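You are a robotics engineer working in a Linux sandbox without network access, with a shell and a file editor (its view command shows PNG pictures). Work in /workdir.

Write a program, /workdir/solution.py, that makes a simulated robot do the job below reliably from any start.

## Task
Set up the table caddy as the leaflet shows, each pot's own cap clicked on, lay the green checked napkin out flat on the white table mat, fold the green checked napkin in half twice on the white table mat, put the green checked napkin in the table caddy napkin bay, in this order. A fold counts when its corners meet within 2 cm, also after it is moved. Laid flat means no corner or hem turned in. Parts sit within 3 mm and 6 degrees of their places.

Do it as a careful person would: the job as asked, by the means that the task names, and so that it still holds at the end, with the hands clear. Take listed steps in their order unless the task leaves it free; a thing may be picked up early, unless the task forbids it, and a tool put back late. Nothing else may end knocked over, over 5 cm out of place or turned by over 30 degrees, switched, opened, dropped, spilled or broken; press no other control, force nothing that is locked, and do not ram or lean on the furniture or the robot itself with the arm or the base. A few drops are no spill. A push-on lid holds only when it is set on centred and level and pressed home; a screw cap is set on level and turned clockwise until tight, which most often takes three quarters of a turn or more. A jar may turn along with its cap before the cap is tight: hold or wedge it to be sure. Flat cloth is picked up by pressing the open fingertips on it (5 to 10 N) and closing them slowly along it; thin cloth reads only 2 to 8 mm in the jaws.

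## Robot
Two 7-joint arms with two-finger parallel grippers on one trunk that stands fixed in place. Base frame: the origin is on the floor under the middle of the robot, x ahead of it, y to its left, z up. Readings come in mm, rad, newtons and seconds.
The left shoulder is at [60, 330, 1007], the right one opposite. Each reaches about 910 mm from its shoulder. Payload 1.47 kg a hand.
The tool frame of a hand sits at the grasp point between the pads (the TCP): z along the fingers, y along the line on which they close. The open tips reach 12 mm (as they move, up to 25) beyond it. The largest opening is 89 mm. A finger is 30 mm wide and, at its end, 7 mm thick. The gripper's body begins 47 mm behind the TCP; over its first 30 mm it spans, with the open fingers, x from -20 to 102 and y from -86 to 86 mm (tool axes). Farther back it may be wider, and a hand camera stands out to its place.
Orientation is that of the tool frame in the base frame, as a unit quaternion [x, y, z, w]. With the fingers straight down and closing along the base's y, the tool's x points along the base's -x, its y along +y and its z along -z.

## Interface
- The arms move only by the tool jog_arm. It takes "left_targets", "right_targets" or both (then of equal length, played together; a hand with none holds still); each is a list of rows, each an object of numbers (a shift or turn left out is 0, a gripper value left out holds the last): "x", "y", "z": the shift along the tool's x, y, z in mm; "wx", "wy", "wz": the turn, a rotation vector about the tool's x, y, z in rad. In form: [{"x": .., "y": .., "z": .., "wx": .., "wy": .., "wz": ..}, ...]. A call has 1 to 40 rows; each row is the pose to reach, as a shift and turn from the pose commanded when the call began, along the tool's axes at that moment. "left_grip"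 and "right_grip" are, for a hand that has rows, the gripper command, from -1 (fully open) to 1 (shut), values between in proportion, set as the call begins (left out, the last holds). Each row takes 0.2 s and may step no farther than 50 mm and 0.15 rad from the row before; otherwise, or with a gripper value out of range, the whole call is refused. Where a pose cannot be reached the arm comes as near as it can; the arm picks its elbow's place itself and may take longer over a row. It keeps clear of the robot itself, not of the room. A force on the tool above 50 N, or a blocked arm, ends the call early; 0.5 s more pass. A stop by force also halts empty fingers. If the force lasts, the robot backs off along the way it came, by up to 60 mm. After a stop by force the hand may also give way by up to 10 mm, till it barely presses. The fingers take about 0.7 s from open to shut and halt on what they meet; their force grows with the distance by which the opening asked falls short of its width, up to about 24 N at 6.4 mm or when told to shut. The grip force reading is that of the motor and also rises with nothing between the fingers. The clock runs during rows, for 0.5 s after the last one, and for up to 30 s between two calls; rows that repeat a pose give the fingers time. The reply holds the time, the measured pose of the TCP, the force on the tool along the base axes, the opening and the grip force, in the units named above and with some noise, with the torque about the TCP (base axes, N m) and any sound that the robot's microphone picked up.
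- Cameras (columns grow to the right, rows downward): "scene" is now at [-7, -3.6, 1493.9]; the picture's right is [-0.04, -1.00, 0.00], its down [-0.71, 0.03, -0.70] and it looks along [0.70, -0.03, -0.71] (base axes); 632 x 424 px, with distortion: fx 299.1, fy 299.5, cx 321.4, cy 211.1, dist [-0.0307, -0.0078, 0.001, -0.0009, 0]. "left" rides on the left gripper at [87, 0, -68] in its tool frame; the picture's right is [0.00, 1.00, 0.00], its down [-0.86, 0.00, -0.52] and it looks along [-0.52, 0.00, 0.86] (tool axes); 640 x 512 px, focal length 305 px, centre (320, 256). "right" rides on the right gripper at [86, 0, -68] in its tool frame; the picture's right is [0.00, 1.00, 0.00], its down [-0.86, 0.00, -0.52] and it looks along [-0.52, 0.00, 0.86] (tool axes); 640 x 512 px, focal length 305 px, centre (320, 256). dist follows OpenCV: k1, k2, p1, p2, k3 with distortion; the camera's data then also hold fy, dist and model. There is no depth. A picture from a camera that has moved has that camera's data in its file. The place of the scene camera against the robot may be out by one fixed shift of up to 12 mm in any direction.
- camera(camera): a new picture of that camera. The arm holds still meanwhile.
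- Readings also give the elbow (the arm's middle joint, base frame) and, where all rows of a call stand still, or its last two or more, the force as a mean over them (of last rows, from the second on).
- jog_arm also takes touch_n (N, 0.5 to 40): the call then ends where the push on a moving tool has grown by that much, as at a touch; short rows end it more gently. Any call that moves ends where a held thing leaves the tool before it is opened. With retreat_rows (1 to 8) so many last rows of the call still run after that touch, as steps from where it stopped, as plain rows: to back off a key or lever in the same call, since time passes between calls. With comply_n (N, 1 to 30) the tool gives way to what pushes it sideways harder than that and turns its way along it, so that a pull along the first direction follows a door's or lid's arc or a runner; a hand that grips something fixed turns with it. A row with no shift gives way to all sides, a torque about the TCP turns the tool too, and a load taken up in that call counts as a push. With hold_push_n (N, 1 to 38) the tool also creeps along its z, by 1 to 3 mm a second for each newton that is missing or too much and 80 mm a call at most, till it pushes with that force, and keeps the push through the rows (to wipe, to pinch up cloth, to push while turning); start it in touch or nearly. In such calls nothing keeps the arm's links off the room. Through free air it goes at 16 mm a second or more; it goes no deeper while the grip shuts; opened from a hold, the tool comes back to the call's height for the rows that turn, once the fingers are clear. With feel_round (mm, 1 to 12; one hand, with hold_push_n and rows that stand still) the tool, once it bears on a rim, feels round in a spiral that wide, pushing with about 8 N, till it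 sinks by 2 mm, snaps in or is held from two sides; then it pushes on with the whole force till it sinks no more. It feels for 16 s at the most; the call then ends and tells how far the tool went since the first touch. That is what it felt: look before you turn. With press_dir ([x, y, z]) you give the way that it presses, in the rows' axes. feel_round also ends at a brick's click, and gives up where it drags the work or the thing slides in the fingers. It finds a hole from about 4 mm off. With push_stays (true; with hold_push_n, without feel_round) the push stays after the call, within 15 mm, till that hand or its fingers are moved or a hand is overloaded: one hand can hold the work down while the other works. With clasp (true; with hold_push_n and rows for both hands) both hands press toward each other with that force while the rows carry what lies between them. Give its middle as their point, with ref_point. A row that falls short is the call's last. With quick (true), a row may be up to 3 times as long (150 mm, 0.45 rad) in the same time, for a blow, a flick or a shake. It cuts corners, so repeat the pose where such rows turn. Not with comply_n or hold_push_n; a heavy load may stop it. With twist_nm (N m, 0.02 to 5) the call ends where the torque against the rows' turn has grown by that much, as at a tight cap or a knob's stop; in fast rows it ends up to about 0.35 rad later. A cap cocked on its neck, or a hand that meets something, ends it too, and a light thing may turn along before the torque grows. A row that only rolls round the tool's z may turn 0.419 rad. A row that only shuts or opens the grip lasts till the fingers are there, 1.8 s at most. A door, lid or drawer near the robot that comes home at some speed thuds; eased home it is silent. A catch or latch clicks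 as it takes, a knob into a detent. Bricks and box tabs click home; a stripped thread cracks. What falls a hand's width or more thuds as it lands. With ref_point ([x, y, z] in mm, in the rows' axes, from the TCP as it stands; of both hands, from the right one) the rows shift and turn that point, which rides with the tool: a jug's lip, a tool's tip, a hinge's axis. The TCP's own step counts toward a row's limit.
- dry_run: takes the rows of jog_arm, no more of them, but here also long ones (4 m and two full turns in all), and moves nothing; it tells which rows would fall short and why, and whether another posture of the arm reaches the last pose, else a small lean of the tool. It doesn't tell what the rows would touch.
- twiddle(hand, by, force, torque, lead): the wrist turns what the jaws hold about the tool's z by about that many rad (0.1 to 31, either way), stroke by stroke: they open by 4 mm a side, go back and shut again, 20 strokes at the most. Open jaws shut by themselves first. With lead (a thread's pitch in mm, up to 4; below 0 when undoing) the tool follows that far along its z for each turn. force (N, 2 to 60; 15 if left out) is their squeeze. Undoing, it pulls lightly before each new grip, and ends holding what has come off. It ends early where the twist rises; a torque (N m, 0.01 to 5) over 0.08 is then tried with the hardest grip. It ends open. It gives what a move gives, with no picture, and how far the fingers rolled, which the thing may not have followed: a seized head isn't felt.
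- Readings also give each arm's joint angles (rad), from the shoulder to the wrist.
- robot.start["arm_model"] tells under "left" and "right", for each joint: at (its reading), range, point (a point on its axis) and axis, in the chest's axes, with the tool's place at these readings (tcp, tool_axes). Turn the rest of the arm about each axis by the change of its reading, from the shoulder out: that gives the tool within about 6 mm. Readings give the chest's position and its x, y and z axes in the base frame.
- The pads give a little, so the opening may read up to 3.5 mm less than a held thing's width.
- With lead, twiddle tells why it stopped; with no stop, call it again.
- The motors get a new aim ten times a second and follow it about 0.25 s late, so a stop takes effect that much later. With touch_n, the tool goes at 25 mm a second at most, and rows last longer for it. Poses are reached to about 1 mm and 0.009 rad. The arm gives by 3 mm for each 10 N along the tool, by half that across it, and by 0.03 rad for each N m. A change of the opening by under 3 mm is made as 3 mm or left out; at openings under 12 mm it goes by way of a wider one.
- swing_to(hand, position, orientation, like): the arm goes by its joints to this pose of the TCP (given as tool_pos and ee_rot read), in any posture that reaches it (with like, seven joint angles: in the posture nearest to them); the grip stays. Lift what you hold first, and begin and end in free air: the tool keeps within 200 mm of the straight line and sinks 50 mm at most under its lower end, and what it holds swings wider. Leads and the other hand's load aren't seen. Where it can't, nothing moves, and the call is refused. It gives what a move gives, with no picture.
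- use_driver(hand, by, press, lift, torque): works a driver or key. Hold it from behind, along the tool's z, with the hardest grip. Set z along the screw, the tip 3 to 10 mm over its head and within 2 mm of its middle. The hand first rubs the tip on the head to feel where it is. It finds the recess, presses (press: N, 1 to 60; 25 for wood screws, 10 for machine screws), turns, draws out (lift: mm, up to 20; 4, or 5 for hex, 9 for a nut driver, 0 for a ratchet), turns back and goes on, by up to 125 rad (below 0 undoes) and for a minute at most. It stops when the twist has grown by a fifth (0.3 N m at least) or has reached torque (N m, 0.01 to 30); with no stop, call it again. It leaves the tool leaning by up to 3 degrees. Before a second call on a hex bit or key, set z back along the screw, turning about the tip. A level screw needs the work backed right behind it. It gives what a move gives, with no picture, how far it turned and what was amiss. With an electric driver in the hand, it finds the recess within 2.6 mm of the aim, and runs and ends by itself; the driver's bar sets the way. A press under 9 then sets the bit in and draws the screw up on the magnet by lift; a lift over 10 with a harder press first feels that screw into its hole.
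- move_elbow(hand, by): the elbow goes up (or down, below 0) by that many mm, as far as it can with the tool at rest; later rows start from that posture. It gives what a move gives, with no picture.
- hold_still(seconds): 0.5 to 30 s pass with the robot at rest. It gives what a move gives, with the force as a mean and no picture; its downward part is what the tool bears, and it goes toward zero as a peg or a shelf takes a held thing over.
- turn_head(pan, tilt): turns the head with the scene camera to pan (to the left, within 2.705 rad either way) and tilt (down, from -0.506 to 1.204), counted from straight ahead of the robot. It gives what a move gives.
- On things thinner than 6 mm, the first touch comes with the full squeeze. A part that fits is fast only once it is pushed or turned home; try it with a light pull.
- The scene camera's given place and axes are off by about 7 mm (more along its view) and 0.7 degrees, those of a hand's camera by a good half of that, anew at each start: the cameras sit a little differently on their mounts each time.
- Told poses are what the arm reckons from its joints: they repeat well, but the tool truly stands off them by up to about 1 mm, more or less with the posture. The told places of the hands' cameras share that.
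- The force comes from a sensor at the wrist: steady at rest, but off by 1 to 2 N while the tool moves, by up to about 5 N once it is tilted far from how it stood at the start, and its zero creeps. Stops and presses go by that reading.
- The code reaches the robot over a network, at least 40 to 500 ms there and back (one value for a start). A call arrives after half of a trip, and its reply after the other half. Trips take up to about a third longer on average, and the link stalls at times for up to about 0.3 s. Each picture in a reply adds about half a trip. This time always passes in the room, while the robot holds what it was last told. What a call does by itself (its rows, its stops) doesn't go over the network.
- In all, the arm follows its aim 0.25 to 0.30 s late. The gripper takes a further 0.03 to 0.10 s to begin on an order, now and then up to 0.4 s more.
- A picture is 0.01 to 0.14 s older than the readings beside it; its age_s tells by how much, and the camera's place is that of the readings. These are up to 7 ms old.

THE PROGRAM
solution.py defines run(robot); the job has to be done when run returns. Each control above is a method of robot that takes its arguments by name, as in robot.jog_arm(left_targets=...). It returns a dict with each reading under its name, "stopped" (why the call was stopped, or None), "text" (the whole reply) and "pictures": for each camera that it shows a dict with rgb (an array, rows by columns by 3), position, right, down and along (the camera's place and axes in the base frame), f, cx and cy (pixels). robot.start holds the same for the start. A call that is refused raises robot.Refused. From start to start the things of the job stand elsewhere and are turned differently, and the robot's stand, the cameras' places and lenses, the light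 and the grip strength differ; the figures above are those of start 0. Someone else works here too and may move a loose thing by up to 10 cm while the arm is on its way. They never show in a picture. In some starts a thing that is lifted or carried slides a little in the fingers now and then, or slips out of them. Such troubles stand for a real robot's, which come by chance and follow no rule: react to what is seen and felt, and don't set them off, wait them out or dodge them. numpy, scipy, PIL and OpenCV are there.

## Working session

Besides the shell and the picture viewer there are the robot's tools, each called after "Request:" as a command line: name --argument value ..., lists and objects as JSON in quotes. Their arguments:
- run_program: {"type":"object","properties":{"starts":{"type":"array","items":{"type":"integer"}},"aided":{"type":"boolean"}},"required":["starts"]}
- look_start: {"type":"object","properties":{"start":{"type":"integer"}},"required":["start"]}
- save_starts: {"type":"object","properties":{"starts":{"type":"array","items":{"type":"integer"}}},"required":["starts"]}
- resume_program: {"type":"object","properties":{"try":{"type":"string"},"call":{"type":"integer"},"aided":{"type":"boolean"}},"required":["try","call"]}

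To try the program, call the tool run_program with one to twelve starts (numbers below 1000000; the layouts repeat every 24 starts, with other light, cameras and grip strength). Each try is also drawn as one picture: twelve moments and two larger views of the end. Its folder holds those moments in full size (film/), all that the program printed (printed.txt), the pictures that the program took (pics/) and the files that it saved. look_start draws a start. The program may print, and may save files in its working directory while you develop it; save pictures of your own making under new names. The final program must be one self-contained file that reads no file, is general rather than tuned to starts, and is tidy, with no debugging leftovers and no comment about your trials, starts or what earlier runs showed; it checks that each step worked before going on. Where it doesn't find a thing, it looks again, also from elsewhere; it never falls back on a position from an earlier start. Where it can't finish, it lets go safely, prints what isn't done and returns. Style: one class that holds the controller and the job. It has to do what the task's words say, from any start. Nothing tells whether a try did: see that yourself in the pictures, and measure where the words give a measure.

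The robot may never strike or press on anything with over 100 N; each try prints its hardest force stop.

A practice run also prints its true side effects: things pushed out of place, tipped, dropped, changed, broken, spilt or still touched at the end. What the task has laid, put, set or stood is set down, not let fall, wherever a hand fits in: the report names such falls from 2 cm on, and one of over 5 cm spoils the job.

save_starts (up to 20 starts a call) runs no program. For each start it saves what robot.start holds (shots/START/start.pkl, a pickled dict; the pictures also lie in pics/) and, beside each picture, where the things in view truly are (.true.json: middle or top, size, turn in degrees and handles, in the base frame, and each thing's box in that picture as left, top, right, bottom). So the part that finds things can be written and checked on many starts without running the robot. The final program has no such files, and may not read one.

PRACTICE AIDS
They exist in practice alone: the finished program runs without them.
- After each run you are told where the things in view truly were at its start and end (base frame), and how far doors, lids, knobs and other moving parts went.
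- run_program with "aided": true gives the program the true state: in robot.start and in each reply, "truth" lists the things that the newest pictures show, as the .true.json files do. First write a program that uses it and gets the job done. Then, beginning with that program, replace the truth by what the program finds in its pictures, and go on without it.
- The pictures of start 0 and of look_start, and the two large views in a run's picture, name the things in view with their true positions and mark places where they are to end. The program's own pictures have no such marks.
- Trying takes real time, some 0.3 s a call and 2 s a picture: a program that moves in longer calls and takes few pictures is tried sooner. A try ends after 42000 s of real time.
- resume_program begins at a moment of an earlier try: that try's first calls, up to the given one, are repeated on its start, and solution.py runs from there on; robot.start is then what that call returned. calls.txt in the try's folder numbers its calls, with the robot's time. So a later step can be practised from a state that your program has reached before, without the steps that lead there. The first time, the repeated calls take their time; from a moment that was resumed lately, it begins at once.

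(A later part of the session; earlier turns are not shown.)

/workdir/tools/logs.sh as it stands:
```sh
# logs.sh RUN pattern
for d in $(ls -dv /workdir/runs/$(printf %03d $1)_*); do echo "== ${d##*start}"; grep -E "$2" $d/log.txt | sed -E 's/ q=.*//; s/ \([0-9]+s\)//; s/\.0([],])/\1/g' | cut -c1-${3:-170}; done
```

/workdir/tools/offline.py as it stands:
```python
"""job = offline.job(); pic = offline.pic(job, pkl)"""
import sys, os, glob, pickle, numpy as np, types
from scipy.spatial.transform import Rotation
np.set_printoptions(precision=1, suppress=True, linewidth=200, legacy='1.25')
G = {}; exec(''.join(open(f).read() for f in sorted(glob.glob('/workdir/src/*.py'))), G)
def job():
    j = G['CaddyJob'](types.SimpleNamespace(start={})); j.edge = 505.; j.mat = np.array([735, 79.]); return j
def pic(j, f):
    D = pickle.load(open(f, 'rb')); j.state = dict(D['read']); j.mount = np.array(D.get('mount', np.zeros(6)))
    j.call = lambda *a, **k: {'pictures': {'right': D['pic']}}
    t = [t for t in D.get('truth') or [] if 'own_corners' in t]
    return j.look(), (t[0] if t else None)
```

Request:
run_program --starts '[0,1,2]' --aided true

```text
start 0: the program ran to its end; ended at 186 s after 63 calls; force stops 0; side effects: none; picture: runs/021_start0/film.png
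truly, at the start (base frame, mm): wooden table caddy middle [688.0, -230.0, 756.0], turned -96.0 degrees; salt cellar middle [579.0, -414.0, 778.0], turned 173.0 degrees; pepper pot middle [648.0, -422.0, 778.0], turned 173.0 degrees; toothpick pot middle [718.0, -430.0, 778.0], turned 173.0 degrees; white pot cap middle [640.0, -492.0, 755.0], turned 173.0 degrees; red pot cap middle [709.0, -500.0, 755.0], turned 173.0 degrees; green pot cap middle [570.0, -484.0, 755.0], turned 173.0 degrees; green checked napkin middle [688.0, 350.0, 759.0], its own corners [[692.0, 364.0, 741.0], [604.0, 409.0, 741.0], [657.0, 300.0, 741.0], [834.0, 322.0, 741.0]], 25% lying open; white table mat top [735.0, 79.0, 740.0], turned -90.0 degrees; table caddy napkin bay top [721.0, -233.0, 746.0], turned -96.0 degrees
truly, at the end (base frame, mm): wooden table caddy middle [683.0, -139.0, 756.0], turned -95.0 degrees; salt cellar middle [579.0, -414.0, 778.0], turned 173.0 degrees; pepper pot middle [648.0, -422.0, 778.0], turned 173.0 degrees; toothpick pot middle [718.0, -430.0, 778.0], turned 173.0 degrees; white pot cap middle [640.0, -492.0, 755.0], turned 173.0 degrees; red pot cap middle [709.0, -500.0, 755.0], turned 173.0 degrees; green pot cap middle [570.0, -484.0, 755.0], turned 173.0 degrees; green checked napkin middle [688.0, 350.0, 759.0], its own corners [[692.0, 364.0, 741.0], [604.0, 409.0, 741.0], [657.0, 300.0, 741.0], [834.0, 322.0, 741.0]], 25% lying open; white table mat top [735.0, 79.0, 740.0], turned -90.0 degrees; table caddy napkin bay top [715.0, -142.0, 746.0], turned -95.0 degrees

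start 1: the program ran to its end; ended at 171 s after 63 calls; force stops 0; side effects: none; picture: runs/021_start1/film.png
truly, at the start (base frame, mm): wooden table caddy middle [696.0, -240.0, 756.0], turned -78.0 degrees; salt cellar middle [605.0, -418.0, 778.0], turned 180.0 degrees; pepper pot middle [675.0, -418.0, 778.0], turned 180.0 degrees; toothpick pot middle [745.0, -418.0, 778.0], turned 180.0 degrees; white pot cap middle [675.0, -488.0, 755.0], turned 180.0 degrees; red pot cap middle [745.0, -488.0, 755.0], turned 180.0 degrees; green pot cap middle [605.0, -488.0, 755.0], turned 180.0 degrees; green checked napkin middle [688.0, 350.0, 759.0], its own corners [[692.0, 364.0, 741.0], [604.0, 409.0, 741.0], [657.0, 300.0, 741.0], [834.0, 322.0, 741.0]], 25% lying open; white table mat top [735.0, 79.0, 740.0], turned -90.0 degrees; table caddy napkin bay top [728.0, -233.0, 746.0], turned -78.0 degrees
truly, at the end (base frame, mm): wooden table caddy middle [696.0, -240.0, 756.0], turned -78.0 degrees; salt cellar middle [605.0, -418.0, 778.0], turned 180.0 degrees; pepper pot middle [675.0, -418.0, 778.0], turned 180.0 degrees; toothpick pot middle [745.0, -418.0, 778.0], turned 180.0 degrees; white pot cap middle [675.0, -488.0, 755.0], turned 180.0 degrees; red pot cap middle [745.0, -488.0, 755.0], turned 180.0 degrees; green pot cap middle [605.0, -488.0, 755.0], turned 180.0 degrees; green checked napkin middle [689.0, 350.0, 759.0], its own corners [[692.0, 364.0, 741.0], [604.0, 409.0, 741.0], [653.0, 304.0, 741.0], [836.0, 328.0, 742.0]], 26% lying open; white table mat top [735.0, 79.0, 740.0], turned -90.0 degrees; table caddy napkin bay top [728.0, -233.0, 746.0], turned -78.0 degrees

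start 2: the program ran to its end; ended at 172 s after 63 calls; force stops 0; side effects: none; picture: runs/021_start2/film.png
truly, at the start (base frame, mm): wooden table caddy middle [729.0, -226.0, 756.0], turned -98.0 degrees; salt cellar middle [620.0, -430.0, 778.0], turned -173.0 degrees; pepper pot middle [689.0, -422.0, 778.0], turned -173.0 degrees; toothpick pot middle [759.0, -414.0, 778.0], turned -173.0 degrees; white pot cap middle [697.0, -491.0, 755.0], turned -173.0 degrees; red pot cap middle [767.0, -483.0, 755.0], turned -173.0 degrees; green pot cap middle [628.0, -499.0, 755.0], turned -173.0 degrees; green checked napkin middle [688.0, 350.0, 759.0], its own corners [[692.0, 364.0, 741.0], [604.0, 409.0, 741.0], [657.0, 300.0, 741.0], [834.0, 322.0, 741.0]], 25% lying open; white table mat top [735.0, 79.0, 740.0], turned -90.0 degrees; table caddy napkin bay top [762.0, -231.0, 746.0], turned -98.0 degrees
truly, at the end (base frame, mm): wooden table caddy middle [729.0, -233.0, 756.0], turned -99.0 degrees; salt cellar middle [620.0, -430.0, 778.0], turned -173.0 degrees; pepper pot middle [689.0, -422.0, 778.0], turned -173.0 degrees; toothpick pot middle [759.0, -414.0, 778.0], turned -173.0 degrees; white pot cap middle [697.0, -491.0, 755.0], turned -173.0 degrees; red pot cap middle [767.0, -483.0, 755.0], turned -173.0 degrees; green pot cap middle [628.0, -499.0, 755.0], turned -173.0 degrees; green checked napkin middle [688.0, 350.0, 759.0], its own corners [[692.0, 364.0, 741.0], [604.0, 409.0, 741.0], [657.0, 300.0, 741.0], [834.0, 322.0, 741.0]], 25% lying open; white table mat top [735.0, 79.0, 740.0], turned -90.0 degrees; table caddy napkin bay top [762.0, -238.0, 746.0], turned -99.0 degrees
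```

```bash
cd /workdir
grep -h -E 'MAT|TIPS' runs/021_*/log.txt | cut -c1-200; grep -v 'look p\|napkin look' runs/021_start0/log.txt | sed -E 's/ w=[0-9.]+//g; s/ Fz=/ F/g' | cut -c1-175 | tail -n +7; for s in 1 2; do echo == $s; grep -E '!|FAIL|swing' runs/021_start$s/log.txt | sed -E 's/ w=[0-9.]+//g' | cut -c1-175; done
```

```text
   MAT [734.  80.] 506.25
   TIPS [(array([836., 324.]), 25), (array([698., 442.]), 54), (array([800., 256.]), -55), (array([592., 428.]), 144), (array([630., 278.]), -160), (array([596., 364.]), -140)]
   MAT [738.  82.] 506.25
   TIPS [(array([840., 322.]), 20), (array([682., 460.]), 70), (array([806., 262.]), -53), (array([596., 438.]), 141), (array([632., 284.]), -161), (array([598., 372.]), -143)]
   MAT [730.  82.] 504.25
   TIPS [(array([834., 318.]), 22), (array([680., 452.]), 68), (array([798., 256.]), -55), (array([594., 426.]), 145), (array([630., 280.]), -160), (array([596., 372.]), -145), (array([680., 250.]), -
#7 t=19 move<press_on l[597,228,756,90,0,0] F0.3 e=275 r[597,-60,754,-90,0,0] F0.1 e=-203
#8 t=21 shift<press_on l[597,228,740,90,0,0] F0.3 e=273
#9 t=23 shift<press_on r[597,-60,740,-90,0,0] F0.4 e=-201
#10 t=24 shift<press_on l[597,228,740,90,0,0] F7.1 e=272 r[597,-60,740,-90,0,0] F8.4 e=-201
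#11 t=26 move<drag l[532,229,740,90,1,0] F5.3 e=279 r[531,-60,740,-90,1,0] F6.7 e=-208
#12 t=28 shift<drag l[529,229,817,90,0,0] F-0.1 e=295 r[528,-60,816,-90,0,0] F0.1 e=-230
#13 t=31 swing<park l[680,391,899,0,0,0] F-0.2 e=349
#14 t=36 move<fold r[622,51,1007,45,22,22] F0.0 e=-267
#15 t=40 swing<scoop r[488,-66,860,-83,48,18] F-0.1 e=-223
#16 t=43 swing<scoop l[491,234,857,90,50,0] F-2.0 e=280
#17 t=44 move<scoop l[491,233,787,90,50,0] F-2.1 e=173 r[488,-65,790,-83,49,18] F-0.3 e=-148
#18 t=48 move<scoop l[522,234,758,90,50,0] F-2.2 e=153 r[519,-65,759,-83,49,18] F-0.3 e=-128
#19 t=50 shift<scoop l[522,234,758,90,50,0] F-1.7 e=153 r[518,-66,760,-82,48,18] F-0.2 e=-129
#20 t=55 move<fold l[801,233,760,90,20,0] F-0.7 e=259 r[802,-67,759,-87,19,16] F-0.2 e=-297
#21 t=59 move<fold l[771,233,867,90,20,0] F-0.8 e=262 r[770,-65,867,-87,20,16] F-0.4 e=-316
#22 t=62 swing<park l[680,390,900,0,0,0] F0.0 e=346
#23 t=67 move r[622,52,1007,45,22,22] F-0.3 e=-354
#24 t=70 move<press_on l[738,219,756,90,0,0] F0.0 e=261 r[737,-51,763,90,0,30] F-0.1 e=-362
#25 t=73 shift<press_on l[737,218,728,90,0,0] F0.5 e=260
#26 t=75 shift<press_on r[737,-51,737,90,0,30] F0.5 e=-358
#27 t=77 shift<press_on l[739,218,728,90,0,0] F9.6 e=260 r[738,-51,737,90,0,30] F10.2 e=-357
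#28 t=83 move<drag l[834,52,738,1,35,1] F9.8 e=209 r[571,45,740,0,41,-1] F17.4 e=-78
#29 t=84 shift<drag l[832,47,807,0,35,0] F-0.9 e=215 r[564,50,807,0,40,0] F-0.2 e=-107 ! stopped in row 2 (right hand): the held thing left the tool; the commanded pose is now
#30 t=88 move<turn_strip l[742,225,829,80,1,8] F0.0 e=250 r[697,-40,833,80,5,31] F-0.6 e=-378
#31 t=91 swing<park l[680,389,900,0,0,0] F-0.4 e=345
#32 t=93 move r[621,50,1007,45,22,22] F-0.2 e=-309
#33 t=99 move<press_on l[572,111,756,90,0,0] F-0.2 e=240 r[572,-11,755,-90,0,0] F0.1 e=-234
#34 t=101 shift<press_on l[573,110,740,90,0,0] F0.1 e=237
#35 t=103 shift<press_on r[572,-11,740,-90,0,0] F0.8 e=-231
#36 t=104 shift<press_on l[573,110,740,90,0,0] F7.2 e=237 r[572,-11,740,-90,0,0] F6.8 e=-231
#37 t=106 move<drag l[532,110,740,90,1,0] F6.6 e=241 r[531,-12,740,-90,1,0] F6.4 e=-234
#38 t=108 shift<drag l[529,110,814,90,0,0] F-0.1 e=260 r[529,-12,815,-90,0,0] F0.1 e=-248
#39 t=111 swing<park l[680,390,900,0,0,0] F-0.2 e=349
#40 t=116 move<fold r[622,50,1006,45,22,22] F0.0 e=-303
#41 t=119 swing<scoop r[488,-17,860,-82,49,18] F0.1 e=-197
#42 t=123 swing<scoop l[492,115,857,90,50,0] F-2.1 e=180
#43 t=124 move<scoop l[491,115,787,90,50,0] F-2.0 e=133 r[488,-17,789,-83,49,18] F-0.1 e=-138
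#44 t=127 move<scoop l[521,115,757,90,50,0] F-2.3 e=116 r[519,-17,760,-82,48,18] F-0.1 e=-121
#45 t=129 shift<scoop l[521,115,757,90,50,0] F-2.2 e=116 r[519,-17,760,-83,48,18] F0.1 e=-120
#46 t=134 move<fold l[801,116,758,90,25,0] F-1.0 e=178 r[801,-16,759,-86,24,17] F-0.2 e=-249
#47 t=137 move<fold l[771,115,868,90,25,0] F-1.1 e=180 r[770,-17,867,-86,24,17] F0.0 e=-264
#48 t=140 swing<park l[680,390,900,0,0,0] F-0.4 e=349
#49 t=144 move r[621,52,1008,45,22,22] F-0.4 e=-321
#50 t=149 move<press_on r[696,50,756,-90,14,0] F-0.1 e=-192
#51 t=151 shift<press_on r[696,49,741,-90,14,0] F0.8 e=-190
#52 t=152 shift<press_on r[696,50,741,-90,14,0] F6.6 e=-190
#53 t=156 move<drag r[531,49,741,-90,15,0] F5.6 e=-198
#54 t=157 shift<drag r[528,48,816,-90,14,0] F0.1 e=-221
#55 t=162 move<put_in_bay r[622,51,1007,45,22,22] F-0.2 e=-301
#56 t=165 swing<scoop r[488,48,860,-83,48,18] F-0.2 e=-156
#57 t=166 move<scoop r[488,51,790,-82,49,18] F0.3 e=-115
#58 t=170 move<scoop r[518,49,760,-82,48,18] F0.4 e=-102
#59 t=171 shift<scoop r[519,48,760,-83,48,18] F-0.1 e=-102
#60 t=174 move<put_in_bay r[629,49,925,-90,0,16] F0.1 e=-224
#61 t=179 move<put_in_bay r[735,-298,765,4,-6,28] F-0.1 e=-387
#62 t=182 move<put_in_bay r[734,-319,880,4,-4,28] F0.1 e=-392
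#63 t=186 move r[621,50,1006,45,22,22] F0.0 e=-287
== 1
#1 t=4 swing l[680,390,900,0,0,0] Fz=-0.1 e=348
#2 t=6 swing r[651,-316,937,-70,10,-29] Fz=-0.9 e=-273
#13 t=28 swing<park l[680,390,900,0,0,0] Fz=0.1 e=348
#15 t=36 swing<scoop r[488,-45,859,-82,49,18] Fz=0.2 e=-214
#16 t=39 swing<scoop l[491,255,857,90,50,0] Fz=-1.7 e=297
#22 t=55 swing<park l[680,390,900,0,0,0] Fz=0.2 e=350
#31 t=82 swing<park l[680,390,900,0,0,0] Fz=-0.2 e=349
#39 t=101 swing<park l[680,390,900,0,0,0] Fz=0.1 e=347
#41 t=108 swing<scoop r[487,5,861,-82,48,18] Fz=0.1 e=-184
#42 t=111 swing<scoop l[491,136,857,90,50,0] Fz=-1.5 e=198
#48 t=127 swing<park l[680,390,900,0,0,0] Fz=-0.2 e=349
#56 t=151 swing<scoop r[488,70,860,-82,48,18] Fz=0.1 e=-143
== 2
#1 t=4 swing l[680,390,899,0,0,0] Fz=0.3 e=349
#2 t=6 swing r[651,-315,936,-70,11,-29] Fz=-0.4 e=-273
#13 t=28 swing<park l[680,390,900,0,0,0] Fz=-0.1 e=349
#15 t=35 swing<scoop r[486,-65,860,-83,49,18] Fz=0.2 e=-223
#16 t=38 swing<scoop l[487,234,859,86,50,-9] Fz=-0.7 e=314
   ! ELBOW [288.0, 386.0, 1189.9] [-0.375, 0.764, 0.654, 1.454, -0.483, 0.717, 1.92]
#22 t=55 swing<park l[680,390,900,0,0,0] Fz=-0.1 e=349
#31 t=82 swing<park l[679,390,900,0,0,0] Fz=0.2 e=347
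#39 t=100 swing<park l[680,390,900,0,0,0] Fz=0.0 e=346
#41 t=107 swing<scoop r[486,-18,860,-83,49,18] Fz=-0.1 e=-197
#42 t=110 swing<scoop l[487,115,858,86,49,-9] Fz=-0.7 e=233
#48 t=128 swing<park l[681,390,900,0,0,0] Fz=0.0 e=352
#56 t=152 swing<scoop r[486,49,860,-83,49,18] Fz=-0.1 e=-156
```

```bash
cd /workdir && ls && wc -l src/* dev/hook.py tools/*
```

```text
__pycache__
dev
pics
runs
shots
solution.py
src
start0
tools
view
  104 src/a_head.py
  134 src/b_arms.py
  171 src/c_sight.py
  250 src/d_caddy.py
  102 src/e_cloth_sight.py
   91 src/f_cloth_hands.py
  150 src/g_napkin.py
   48 src/z_job.py
   49 dev/hook.py
    4 tools/build.sh
   12 tools/corners.py
   34 tools/geo.py
   16 tools/ik.py
    2 tools/logs.sh
   45 tools/mock.py
   30 tools/multi.py
   12 tools/offline.py
   15 tools/sheet.py
   15 tools/starts.py
   16 tools/story.py
 1300 total
```

```bash
cd /workdir && cat src/a_head.py src/b_arms.py
```

```text
"""Set up the table caddy, then spread the napkin, fold it twice and lay it in the caddy's bay.

Lengths are in mm and angles in degrees, in the robot's base frame. A hand's pose is
[x, y, z, yaw, lean x, lean y]: the place of its closed fingertips, the heading of its camera
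side, and the way and angle that the fingers point off straight down.
"""
import cv2
import numpy as np
from scipy.ndimage import gaussian_filter1d, median_filter
from scipy.optimize import least_squares
from scipy.spatial.transform import Rotation

LEFT, RIGHT = 'left', 'right'
HANDS = (LEFT, RIGHT)
SIDE = {LEFT: 1, RIGHT: -1}
SHOULDER = {LEFT: np.array([60., 330., 1007.]), RIGHT: np.array([60., -330., 1007.])}
UPPER_ARM, FOREARM, WRIST_OFFSET, WRIST_TO_TIP = 297.7, 351.2, 76., 271.
TIP = 24.                        # from the TCP to the closed fingertips
CAMERA = np.array([86., 0., -68. - TIP])
WIDE = 89.
UP = np.array([0., 0., 1.])

# Heights of the table, the parts board, the caddy's floor, its wells' rim and a fitted cap's foot.
TABLE, BOARD, FLOOR, RIM, CAP_SEAT = 740., 748., 746., 762., 797.
WELL_PITCH, WELLS_TO_BAY = 66., 134.
MAT, NAPKIN, STRIPE = 380., 333., 9.         # the mat's and the napkin's side, a pale stripe's width
COLOURS = ('white', 'red', 'green')          # salt, pepper, picks: the leaflet's order, left to right
CAP_HOLES = {'white': (8, 7.3), 'red': (8, 7.3), 'green': (1, 9.)}   # count, distance from the middle

# Folding: how far a hem hangs over the table's edge, and how the fingers take it and let it go.
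OVERHANG, SCOOP_TILT, SCOOP_OPENING = 20., 50, 52
SPLAY = {LEFT: 0, RIGHT: 16}
SCOOP_POSTURE = {LEFT: [1.1, 0.6, -0.7, 2.6, 0.1, -0.7, 2.1], RIGHT: [1.2, 0.6, -0.55, 2.5, 0., -0.7, 2.3]}
RELEASE_Z, RELEASE_OPENING = 758, 24
PARK = (680, 390)

# Round things as convex pieces, each a list of rings (radius, height).
NECK = [[(15, 49.8), (15, 58.4), (13.6, 60)], [(11.9, 60)]]
SHAPES = {
    'pot': [[(17.4, 0), (17.9, 1), (17.9, 49.8)]] + NECK,
    'sunk pot': [[(17.9, RIM - FLOOR), (17.9, 49.8)]] + NECK,
    'cap': [[(18, 0), (17.6, 12.1), (16.1, 14)], [(16.1, 14)]],
    'well': [[(18.6, 0)]],
}
CIRCLE = np.array([[np.cos(a), np.sin(a), 0] for a in np.linspace(0, 2 * np.pi, 48, endpoint=False)])

# The table as a grid of places to search.
CELL = 2.
GRID = np.stack(np.meshgrid(np.arange(440, 1020, CELL), np.arange(-680, 560, CELL), indexing='ij'), -1)


def unit(v):
    return np.asarray(v, float) / max(np.linalg.norm(v), 1e-9)


def gap(a, b):
    """Distance between two places, seen from above."""
    return float(np.hypot(a[0] - b[0], a[1] - b[1]))


def heading(v):
    return float(np.degrees(np.arctan2(v[1], v[0])))


def toward(angle):
    return np.array([np.cos(np.radians(angle)), np.sin(np.radians(angle))])


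def wrap(angle, period=360):
    return (angle + period / 2) % period - period / 2


def pose(xy, z, yaw, lean=(0, 0)):
    return np.array([xy[0], xy[1], z, yaw, lean[0], lean[1]], float)


def moved(q, shift):
    return q + np.r_[shift, np.zeros(len(q) - len(shift))]


def raised(q, dz):
    return moved(q, dz * UP)


def attitude(q):
    """The tool frame's orientation at a pose."""
    return (Rotation.from_rotvec([q[5], -q[4], 0], degrees=True)
            * Rotation.from_euler('xz', [180, q[3]], degrees=True))


class CaddyJob:
    """Drives both arms through the job. A step that goes wrong raises RuntimeError and is tried again."""

    def __init__(self, robot):
        self.robot = robot
        self.state = dict(robot.start)
        self.heard_snap = False
        self.mount = np.zeros(6)         # how the right camera sits off its told place
        self.caddy = None                # (middle well, heading from the wells into the bay)
        self.slots = ['well'] * 3        # what tops each well: 'well', 'sunk pot' or 'cap'
        self.parts = {}                  # (kind, colour): foot of a part that is still loose
        self.board_yaw = 0.
        self.carried = None              # (foot in the tool frame, where it was taken from)
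        self.mat = self.edge = None      # the mat's middle, the x of the table's front edge

    # ------------------------------------------------------------------ arms

    def call(self, name, **args):
        try:
            reply = getattr(self.robot, name)(**args)
        except self.robot.Refused as refusal:
            raise RuntimeError(f'{name} was refused: {refusal}') from refusal
        self.state.update(reply)
        self.heard_snap |= any('heard' in line and ('snap' in line or 'click' in line)
                               for line in reply['text'].splitlines())
        return reply

    def frame(self, hand):
        return np.array(self.state[hand + '_tool_pos'], float), Rotation.from_quat(self.state[hand + '_ee_rot'])

    def width(self, hand):
        return self.state[hand + '_grip_width']

    def at(self, hand):
        """The hand's measured pose."""
        tcp, turn = self.frame(hand)
        return self.pose_of(hand, tcp + TIP * turn.apply(UP), turn)

    @staticmethod
    def pose_of(hand, tip, turn):
        """The pose with the fingertips at a place and the tool frame turned so."""
        fingers = turn.apply(UP)
        lean = unit(fingers[:2]) * np.degrees(np.arccos(np.clip(-fingers[2], -1, 1)))
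        upright = Rotation.from_rotvec([lean[1], -lean[0], 0], degrees=True).inv() * turn
        outward = heading(tip - SHOULDER[hand])
        return pose(tip, tip[2], outward + wrap(heading(upright.apply([1, 0, 0])) - outward), lean)

    @staticmethod
    def posture(hand, q):
        """How far the wrist is from the shoulder at a pose, and how far the upper arm tips forward."""
        fingers = attitude(q).apply(UP)
        wrist = q[:3] - WRIST_TO_TIP * fingers - SHOULDER[hand]
        wrist -= WRIST_OFFSET * unit(wrist - fingers * (wrist @ fingers))
        span = np.linalg.norm(wrist)
        bend = (UPPER_ARM ** 2 + span ** 2 - FOREARM ** 2) / (2 * UPPER_ARM * span)
        return span, np.degrees(np.arccos(wrist[2] / span) - np.arccos(np.clip(bend, -1, 1)))

    def within_reach(self, hand, q, span):
        """The pose, leant outward till the arm reaches it or inward till the elbow stays in front."""
        if span is None:
            return q
        q = q.copy()
        offset = q[:3] - SHOULDER[hand]
        outward = unit(offset[:2])
        most = 74 + heading([np.linalg.norm(offset[:2]), offset[2]])
        while self.posture(hand, q)[0] > span and q[4:] @ outward < most:
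            q[4:] += 0.5 * outward
        while self.posture(hand, q)[1] < 26.2 and self.posture(hand, q)[0] < span - 3 and q[4:] @ outward > -40:
            q[4:] -= 0.5 * outward
        return q

    def rows_along(self, paths, step, span):
        """Tool frames, a row apart, along each hand's list of poses; span None keeps their leans."""
        def frames(poses):
            return {h: (q[:3] - TIP * attitude(q).apply(UP), attitude(q)) for h, q in poses.items()}

        def pieces(a, b, length, angle):
            return int(np.ceil(max(max(np.linalg.norm(b[h][0] - a[h][0]) / length,
                                       (a[h][1].inv() * b[h][1]).magnitude() / angle, 1e-6) for h in a)))

        here = {h: self.at(h) for h in paths}
        knots = [{h: self.frame(h) for h in paths}]
        for leg in zip(*paths.values()):
            there = {h: self.within_reach(h, q, span) for h, q in zip(paths, leg)}
            count = max(pieces(frames(here), frames(there), step, 0.14),
                        *(int(abs(there[h][3] - here[h][3]) / 8) + 1 for h in paths))
            knots += [frames({h: self.within_reach(h, here[h] + (there[h] - here[h]) * i / count, span and span + 15)
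                              for h in paths}) for i in range(1, count)] + [frames(there)]
            here = there
        rows = []
        for a, b in zip(knots, knots[1:]):
            count = pieces(a, b, min(49, 1.3 * step), 0.147)
            rows += [{h: (a[h][0] + (b[h][0] - a[h][0]) * i / count,
                          a[h][1] * Rotation.from_rotvec((a[h][1].inv() * b[h][1]).as_rotvec() * i / count))
                      for h in paths} for i in range(1, count + 1)]
        return rows

    def jog(self, rows, grip, **options):
        """Play rows of tool frames in one call; grip is the opening that all its hands take."""
        for hand in rows[0]:
            tcp, turn = self.frame(hand)
            steps = [np.r_[turn.inv().apply(row[hand][0] - tcp), (turn.inv() * row[hand][1]).as_rotvec()] for row in rows]
            options[hand + '_targets'] = [dict(zip(('x', 'y', 'z', 'wx', 'wy', 'wz'), s.tolist())) for s in steps]
            if grip is not None:
                options[hand + '_grip'] = 1 - 2 * grip / WIDE
        return self.call('jog_arm', **options)['stopped']

    def move(self, paths, grip=None, step=48, span=605, wait=0, **options):
        """Take the hands through their poses in free air, after so many rows of waiting for the grip."""
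        rows = [{h: self.frame(h) for h in paths}] * wait + self.rows_along(paths, step, span)
        while rows:
            stopped = self.jog(rows[:40], grip, **options)
            if stopped:
                raise RuntimeError(f'a move was stopped: {stopped}')
            rows = rows[39:] if len(rows) > 40 else []

    def shift(self, shifts, rows=1, grip=None, **options):
        """Shift the hands in straight lines; returns why the call ended early, if it did."""
        start = {h: self.frame(h) for h in shifts}
        return self.jog([{h: (start[h][0] + np.asarray(shifts[h], float) * i / rows, start[h][1]) for h in shifts}
                         for i in range(1, rows + 1)], grip, **options)

    def grip(self, hand, opening):
        self.shift({hand: 0 * UP}, grip=opening)

    def rise(self, hands, z, grip=None):
        """Take the hands straight up to at least this height."""
        for _ in range(3):
            lacking = {h: max(z - self.at(h)[2], 0) * UP for h in hands}
            most = max(shift[2] for shift in lacking.values())
            if most < 5 or not self.shift(lacking, int(most / 40) + 1, grip):
                return

    def press_down(self, hand):
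        """Straight down, in the hand's tool axes."""
        return self.frame(hand)[1].inv().apply(-UP).tolist()

    def swing(self, hand, q, like=None):
        """Go to a pose by the joints, ending near the given joint angles, else with the elbow up and in front."""
        if like is None:
            q = self.within_reach(hand, q, 605)
            outward = heading(q[:3] - SHOULDER[hand])
            like = [-SIDE[hand] * np.radians(outward), 0.4, 0, 1.4, 0, 1.0, SIDE[hand] * np.radians(wrap(q[3] - outward))]
        try:
            self.call('swing_to', hand=hand, position=(q[:3] - TIP * attitude(q).apply(UP)).tolist(),
                      orientation=attitude(q).as_quat().tolist(), like=like)
        except RuntimeError:
            self.move({hand: [q]}, span=None)
```

```bash
cd /workdir && cat src/e_cloth_sight.py src/f_cloth_hands.py
```

```text
    # ------------------------------------------------------------------ finding the mat and the napkin

    def look_down(self, place):
        """A picture from over a place, or from as near to it as the right hand gets."""
        self.move({RIGHT: [self.view_from(np.r_[np.clip(place, (560, -250), (700, 130)), 1130], 45)]}, WIDE, span=618)
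        return self.look()

    def find_mat(self):
        """Find the middle of the mat and, before it, the table's front edge."""
        for place in ((660, 80), (700, -40), (600, 130)):
            pic = self.look_down(place)
            plan, shown = self.plan_view(pic, pic['log'], TABLE)
            red, green, blue = np.moveaxis(plan, 2, 0)
            shown &= green < red + 0.1
            wood, bright = np.percentile((blue - red)[shown], 20), np.percentile(green[shown], 90)
            white = (blue - red > wood + 0.3) & (green > bright - 0.45)
            size = int(MAT / CELL) | 1
            fits = cv2.blur((white - 0.5) * shown, (size, size), borderType=cv2.BORDER_CONSTANT)
            mat = GRID.reshape(-1, 2)[fits.argmax()]
            x, y = np.arange(-100, -12, 0.5) + mat[0] - MAT / 2, np.arange(-MAT / 2, MAT / 2, 4) + mat[1]
            points = np.stack(np.meshgrid(x, y, TABLE), -1)[:, :, 0]
            points = points[self.in_view(pic, points).all(1)]
            if fits.max() > 0.25 and len(points) > 10:
                steps = np.diff(gaussian_filter1d(self.sample(pic['log'], self.project(pic, points)), 2, axis=1), axis=1)
                self.mat, self.edge = mat, x[np.median(np.linalg.norm(steps, axis=2), axis=0).argmax()] + 0.25
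                return
        raise RuntimeError('the mat was not found')

    def green_outline(self, pic):
        """The rim of the largest green patch, anticlockwise, and the share of it that is hidden; or None."""
        plan, shown = self.plan_view(pic, pic['log'][..., 1] - pic['log'][..., 0], TABLE + 3)
        shown &= GRID[..., 0] > self.edge - 30
        if np.sum(shown & (plan > 0.12)) < 500:
            return None
        green = shown & (plan > np.percentile(plan[shown & (plan > 0.12)], 75) - 0.24)
        green = cv2.morphologyEx(green.astype(np.uint8), cv2.MORPH_OPEN, np.ones((3, 3)))
        green = cv2.morphologyEx(green, cv2.MORPH_CLOSE, cv2.getStructuringElement(cv2.MORPH_ELLIPSE, (13, 13)))
        rim = max(cv2.findContours(green, cv2.RETR_EXTERNAL, cv2.CHAIN_APPROX_NONE)[0], key=cv2.contourArea)
        if cv2.contourArea(rim) * CELL ** 2 < 0.06 * NAPKIN ** 2:
            return None
        rows, columns = rim[:, 0, 1], rim[:, 0, 0]
        return GRID[rows, columns], 1 - cv2.erode(shown.astype(np.uint8), np.ones((5, 5)))[rows, columns].mean()

    def see_napkin(self, place):
        """A picture of the whole napkin and its outline; looks from elsewhere if it isn't at the place."""
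        others = [self.mat, self.mat + (0, 200), self.mat - (150, 0), self.mat - (0, 300)]
        best = None
        while others:
            pic = self.look_down(place)
            found = self.green_outline(pic)
            if found is None:
                place = others.pop(0)
                continue
            if found[1] < 0.2 or best:
                return (pic, found[0]) if not best or found[1] < best[2] else best[:2]
            best, place = (pic, *found), found[0].mean(0) - 20
        raise RuntimeError('the napkin was not found')

    @staticmethod
    def walk(outline, start, distance):
        """The point of an outline that far from its point near start, anticlockwise if above 0."""
        ahead = np.roll(outline, -np.argmin(np.linalg.norm(outline - start, axis=1)), axis=0)[::1 if distance > 0 else -1]
        return ahead[np.argmax(np.linalg.norm(ahead - start, axis=1) >= abs(distance))]

    def tips(self, outline):
        """The outline's tips as (place, direction they point in), the most promising first."""
        middle, found = outline.mean(0), []
        for tip in cv2.convexHull(outline.astype(np.float32))[:, 0].astype(float):
            out = tip - (self.walk(outline, tip, 45) + self.walk(outline, tip, -45)) / 2
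            found.append((np.linalg.norm(out) + 0.1 * gap(tip, middle) + 8 * unit(out)[0], tip, heading(out)))
        found.sort(key=lambda entry: -entry[0])
        return [(tip, way) for i, (_, tip, way) in enumerate(found) if all(gap(tip, other) > 40 for _, other, _ in found[:i])]

    def has_stripe(self, pic, hem, outward):
        """Whether a pale stripe of the check runs along outside the green at these points."""
        offsets = np.arange(-42, 14.)
        points = hem[:, None] + offsets[:, None] * outward
        colours = np.median(self.sample(pic['log'], self.project(pic, np.dstack([points, np.full(points.shape[:2], TABLE + 2)]))), axis=0)
        stripe, band, beyond = colours[colours[offsets < -5, 0].argmax()], colours[offsets == 5][0], colours[-1]
        return np.abs(band - stripe).max() < min(0.17, np.abs(band - beyond).max())

    def corners(self, pic, outline):
        """A four-cornered outline's near and far corners, each left and right, and the most that one is cut off."""
        box = cv2.boxPoints(cv2.minAreaRect(outline.astype(np.float32))).astype(float)
        box = box[np.argsort([heading(corner - box.mean(0)) for corner in box])]
        lines = []
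        for a, b in zip(box, np.roll(box, -1, axis=0)):
            length, along = gap(a, b), unit(b - a)
            outward = np.array([along[1], -along[0]])
            s, d = (outline - a) @ along, (outline - a) @ outward
            steps = np.arange(22, length - 21, 3.)
            depth = median_filter([d[np.abs(s - step) < 2.5].max() for step in steps], 7) + CELL / 2
            stripe = STRIPE * self.has_stripe(pic, a + steps[:, None] * along + depth[:, None] * outward, outward)
            for end in (steps < 80, steps > length - 80):
                slope, offset = np.polyfit(steps[end], depth[end], 1)
                normal = unit(outward - slope * along)
                lines.append((*normal, normal @ (a + offset * outward), stripe))
        pairs = np.roll(lines, 1, axis=0).reshape(4, 2, 4)
        green, whole = (np.linalg.solve(pairs[..., :2], pairs[..., 2:3] + k * pairs[..., 3:])[..., 0] for k in (0, 1))
        cut = np.linalg.norm(green[:, None] - outline, axis=2).min(1)
        return whole[[[3, 0], [2, 1]],], cut[[[3, 0], [2, 1]],]

    # ------------------------------------------------------------------ handling cloth

    @staticmethod
    def standing(xy, yaw, lean):
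        """The pose that stands the fingertips on the table."""
        q = pose(xy, TABLE + 1, yaw, lean)
        return raised(q, np.abs(attitude(q).as_matrix()[2, :2]) @ (15, 7))

    def least_lean(self, hand, xy, way):
        """How far the fingers must lean a given way to reach a place on the table."""
        for lean in range(58):
            if self.posture(hand, self.standing(xy, way, lean * toward(way)))[0] < 614:
                return lean
        raise RuntimeError('the napkin is out of reach')

    def press_on(self, spots, opening, force):
        """Stand the hands' fingertips on the cloth. Returns the options that keep up the push."""
        self.move({h: [raised(q, 85), raised(q, 14)] for h, q in spots.items()}, opening, span=640)
        for hand in spots:
            self.shift({hand: -40 * UP}, touch_n=3.5)
        downs = [self.press_down(hand) for hand in spots]
        push = {'hold_push_n': force, 'press_dir': unit(np.mean(downs, axis=0)).tolist()}
        self.shift({h: 0 * UP for h in spots}, 3, **push)
        return push

    def pinch(self, hand, xy, yaw, opening):
        """Pinch up the cloth at a place, in a ridge along the hand's yaw."""
        push = self.press_on({hand: self.standing(xy, yaw, self.least_lean(hand, xy, yaw) * toward(yaw))}, opening, 7)
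        self.shift({hand: 0 * UP}, grip=0, **push)
        self.shift({hand: 25 * UP}, 2)
        self.check_cloth([hand])

    def check_cloth(self, hands):
        if any(self.width(hand) < 0.8 for hand in hands):
            raise RuntimeError('the napkin is not in the fingers')

    def drag(self, paths, opening=0, force=6):
        """Slide the cloth over the table under the fingertips."""
        push = self.press_on({h: path[0] for h, path in paths.items()}, opening, force)
        paths = {h: [raised(q, self.at(h)[2] - path[0][2]) for q in path[1:]] for h, path in paths.items()}
        self.move(paths, step=14, span=None, **push)
        self.shift({h: 80 * UP for h in paths}, 2)

    def slide(self, ends, yaws):
        """Slide the cloth from one place to another under each hand, the fingers keeping their slant."""
        lean = max(self.least_lean(h, xy, 0) for h in ends for xy in ends[h])
        self.drag({h: [self.standing(xy, yaws[h], (lean, 0)) for xy in ends[h]] for h in ends})

    @staticmethod
    def abreast(x, y, z, apart, yaws):
        """Poses for both hands side by side."""
        return [pose((x, y + SIDE[hand] * apart / 2), z, yaw) for hand, yaw in zip(HANDS, yaws)]

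    def carry_cloth(self, pairs, step=48):
        """Take both hands, with the cloth in them, through pairs of poses."""
        self.move(dict(zip(HANDS, zip(*pairs))), step=step)
        self.check_cloth(HANDS)

    def stretch(self, most):
        """Draw the hands apart till the cloth is taut. Returns how far apart they are then."""
        between = self.at(LEFT)[:3] - self.at(RIGHT)[:3]
        each = (most - np.linalg.norm(between)) / 2
        self.shift({h: SIDE[h] * each * unit(between) for h in HANDS}, int(each / 5), touch_n=3)
        self.check_cloth(HANDS)
        return gap(self.at(LEFT), self.at(RIGHT))

    def slanted(self, hand, x, y, z, tilt):
        """A pose whose pads keep a hem along the table's edge, the fingers tipped forward by tilt."""
        turn = (Rotation.from_euler('xy', [SPLAY[hand], -tilt], degrees=True)
                * Rotation.from_euler('xz', [180, SIDE[hand] * 90], degrees=True))
        return self.pose_of(hand, np.array([x, y, z]), turn)

    def scoop(self, places):
        """Take the hem that hangs over the table's edge by its faces, with each hand at its y."""
        lead = {h: 15 * abs(np.sin(np.radians(SPLAY[h]))) for h in places}
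        across, ahead = toward(SCOOP_TILT), toward(SCOOP_TILT - 90)
        paths = {}
        for hand, y in places.items():
            lower_tip = np.array([(-35, 30), (-35, -32), (-15, -28), (-4, -16), (-4, 0)]) + (self.edge, TABLE)
            tips = lower_tip + SCOOP_OPENING / 2 * across + (4 - lead[hand]) * ahead
            paths[hand] = [self.slanted(hand, x, y, z, SCOOP_TILT) for x, z in tips]
        for hand in sorted(places, reverse=True):
            self.swing(hand, raised(paths[hand][0], 70), SCOOP_POSTURE[hand])
        self.move({h: path[:1] for h, path in paths.items()}, SCOOP_OPENING, span=None)
        self.move({h: path[1:] for h, path in paths.items()}, step=12, span=None)
        self.shift({h: 0 * UP for h in places}, grip=0)
        self.check_cloth(places)

    def park(self):
        self.swing(LEFT, pose(PARK, 900, 0))
```

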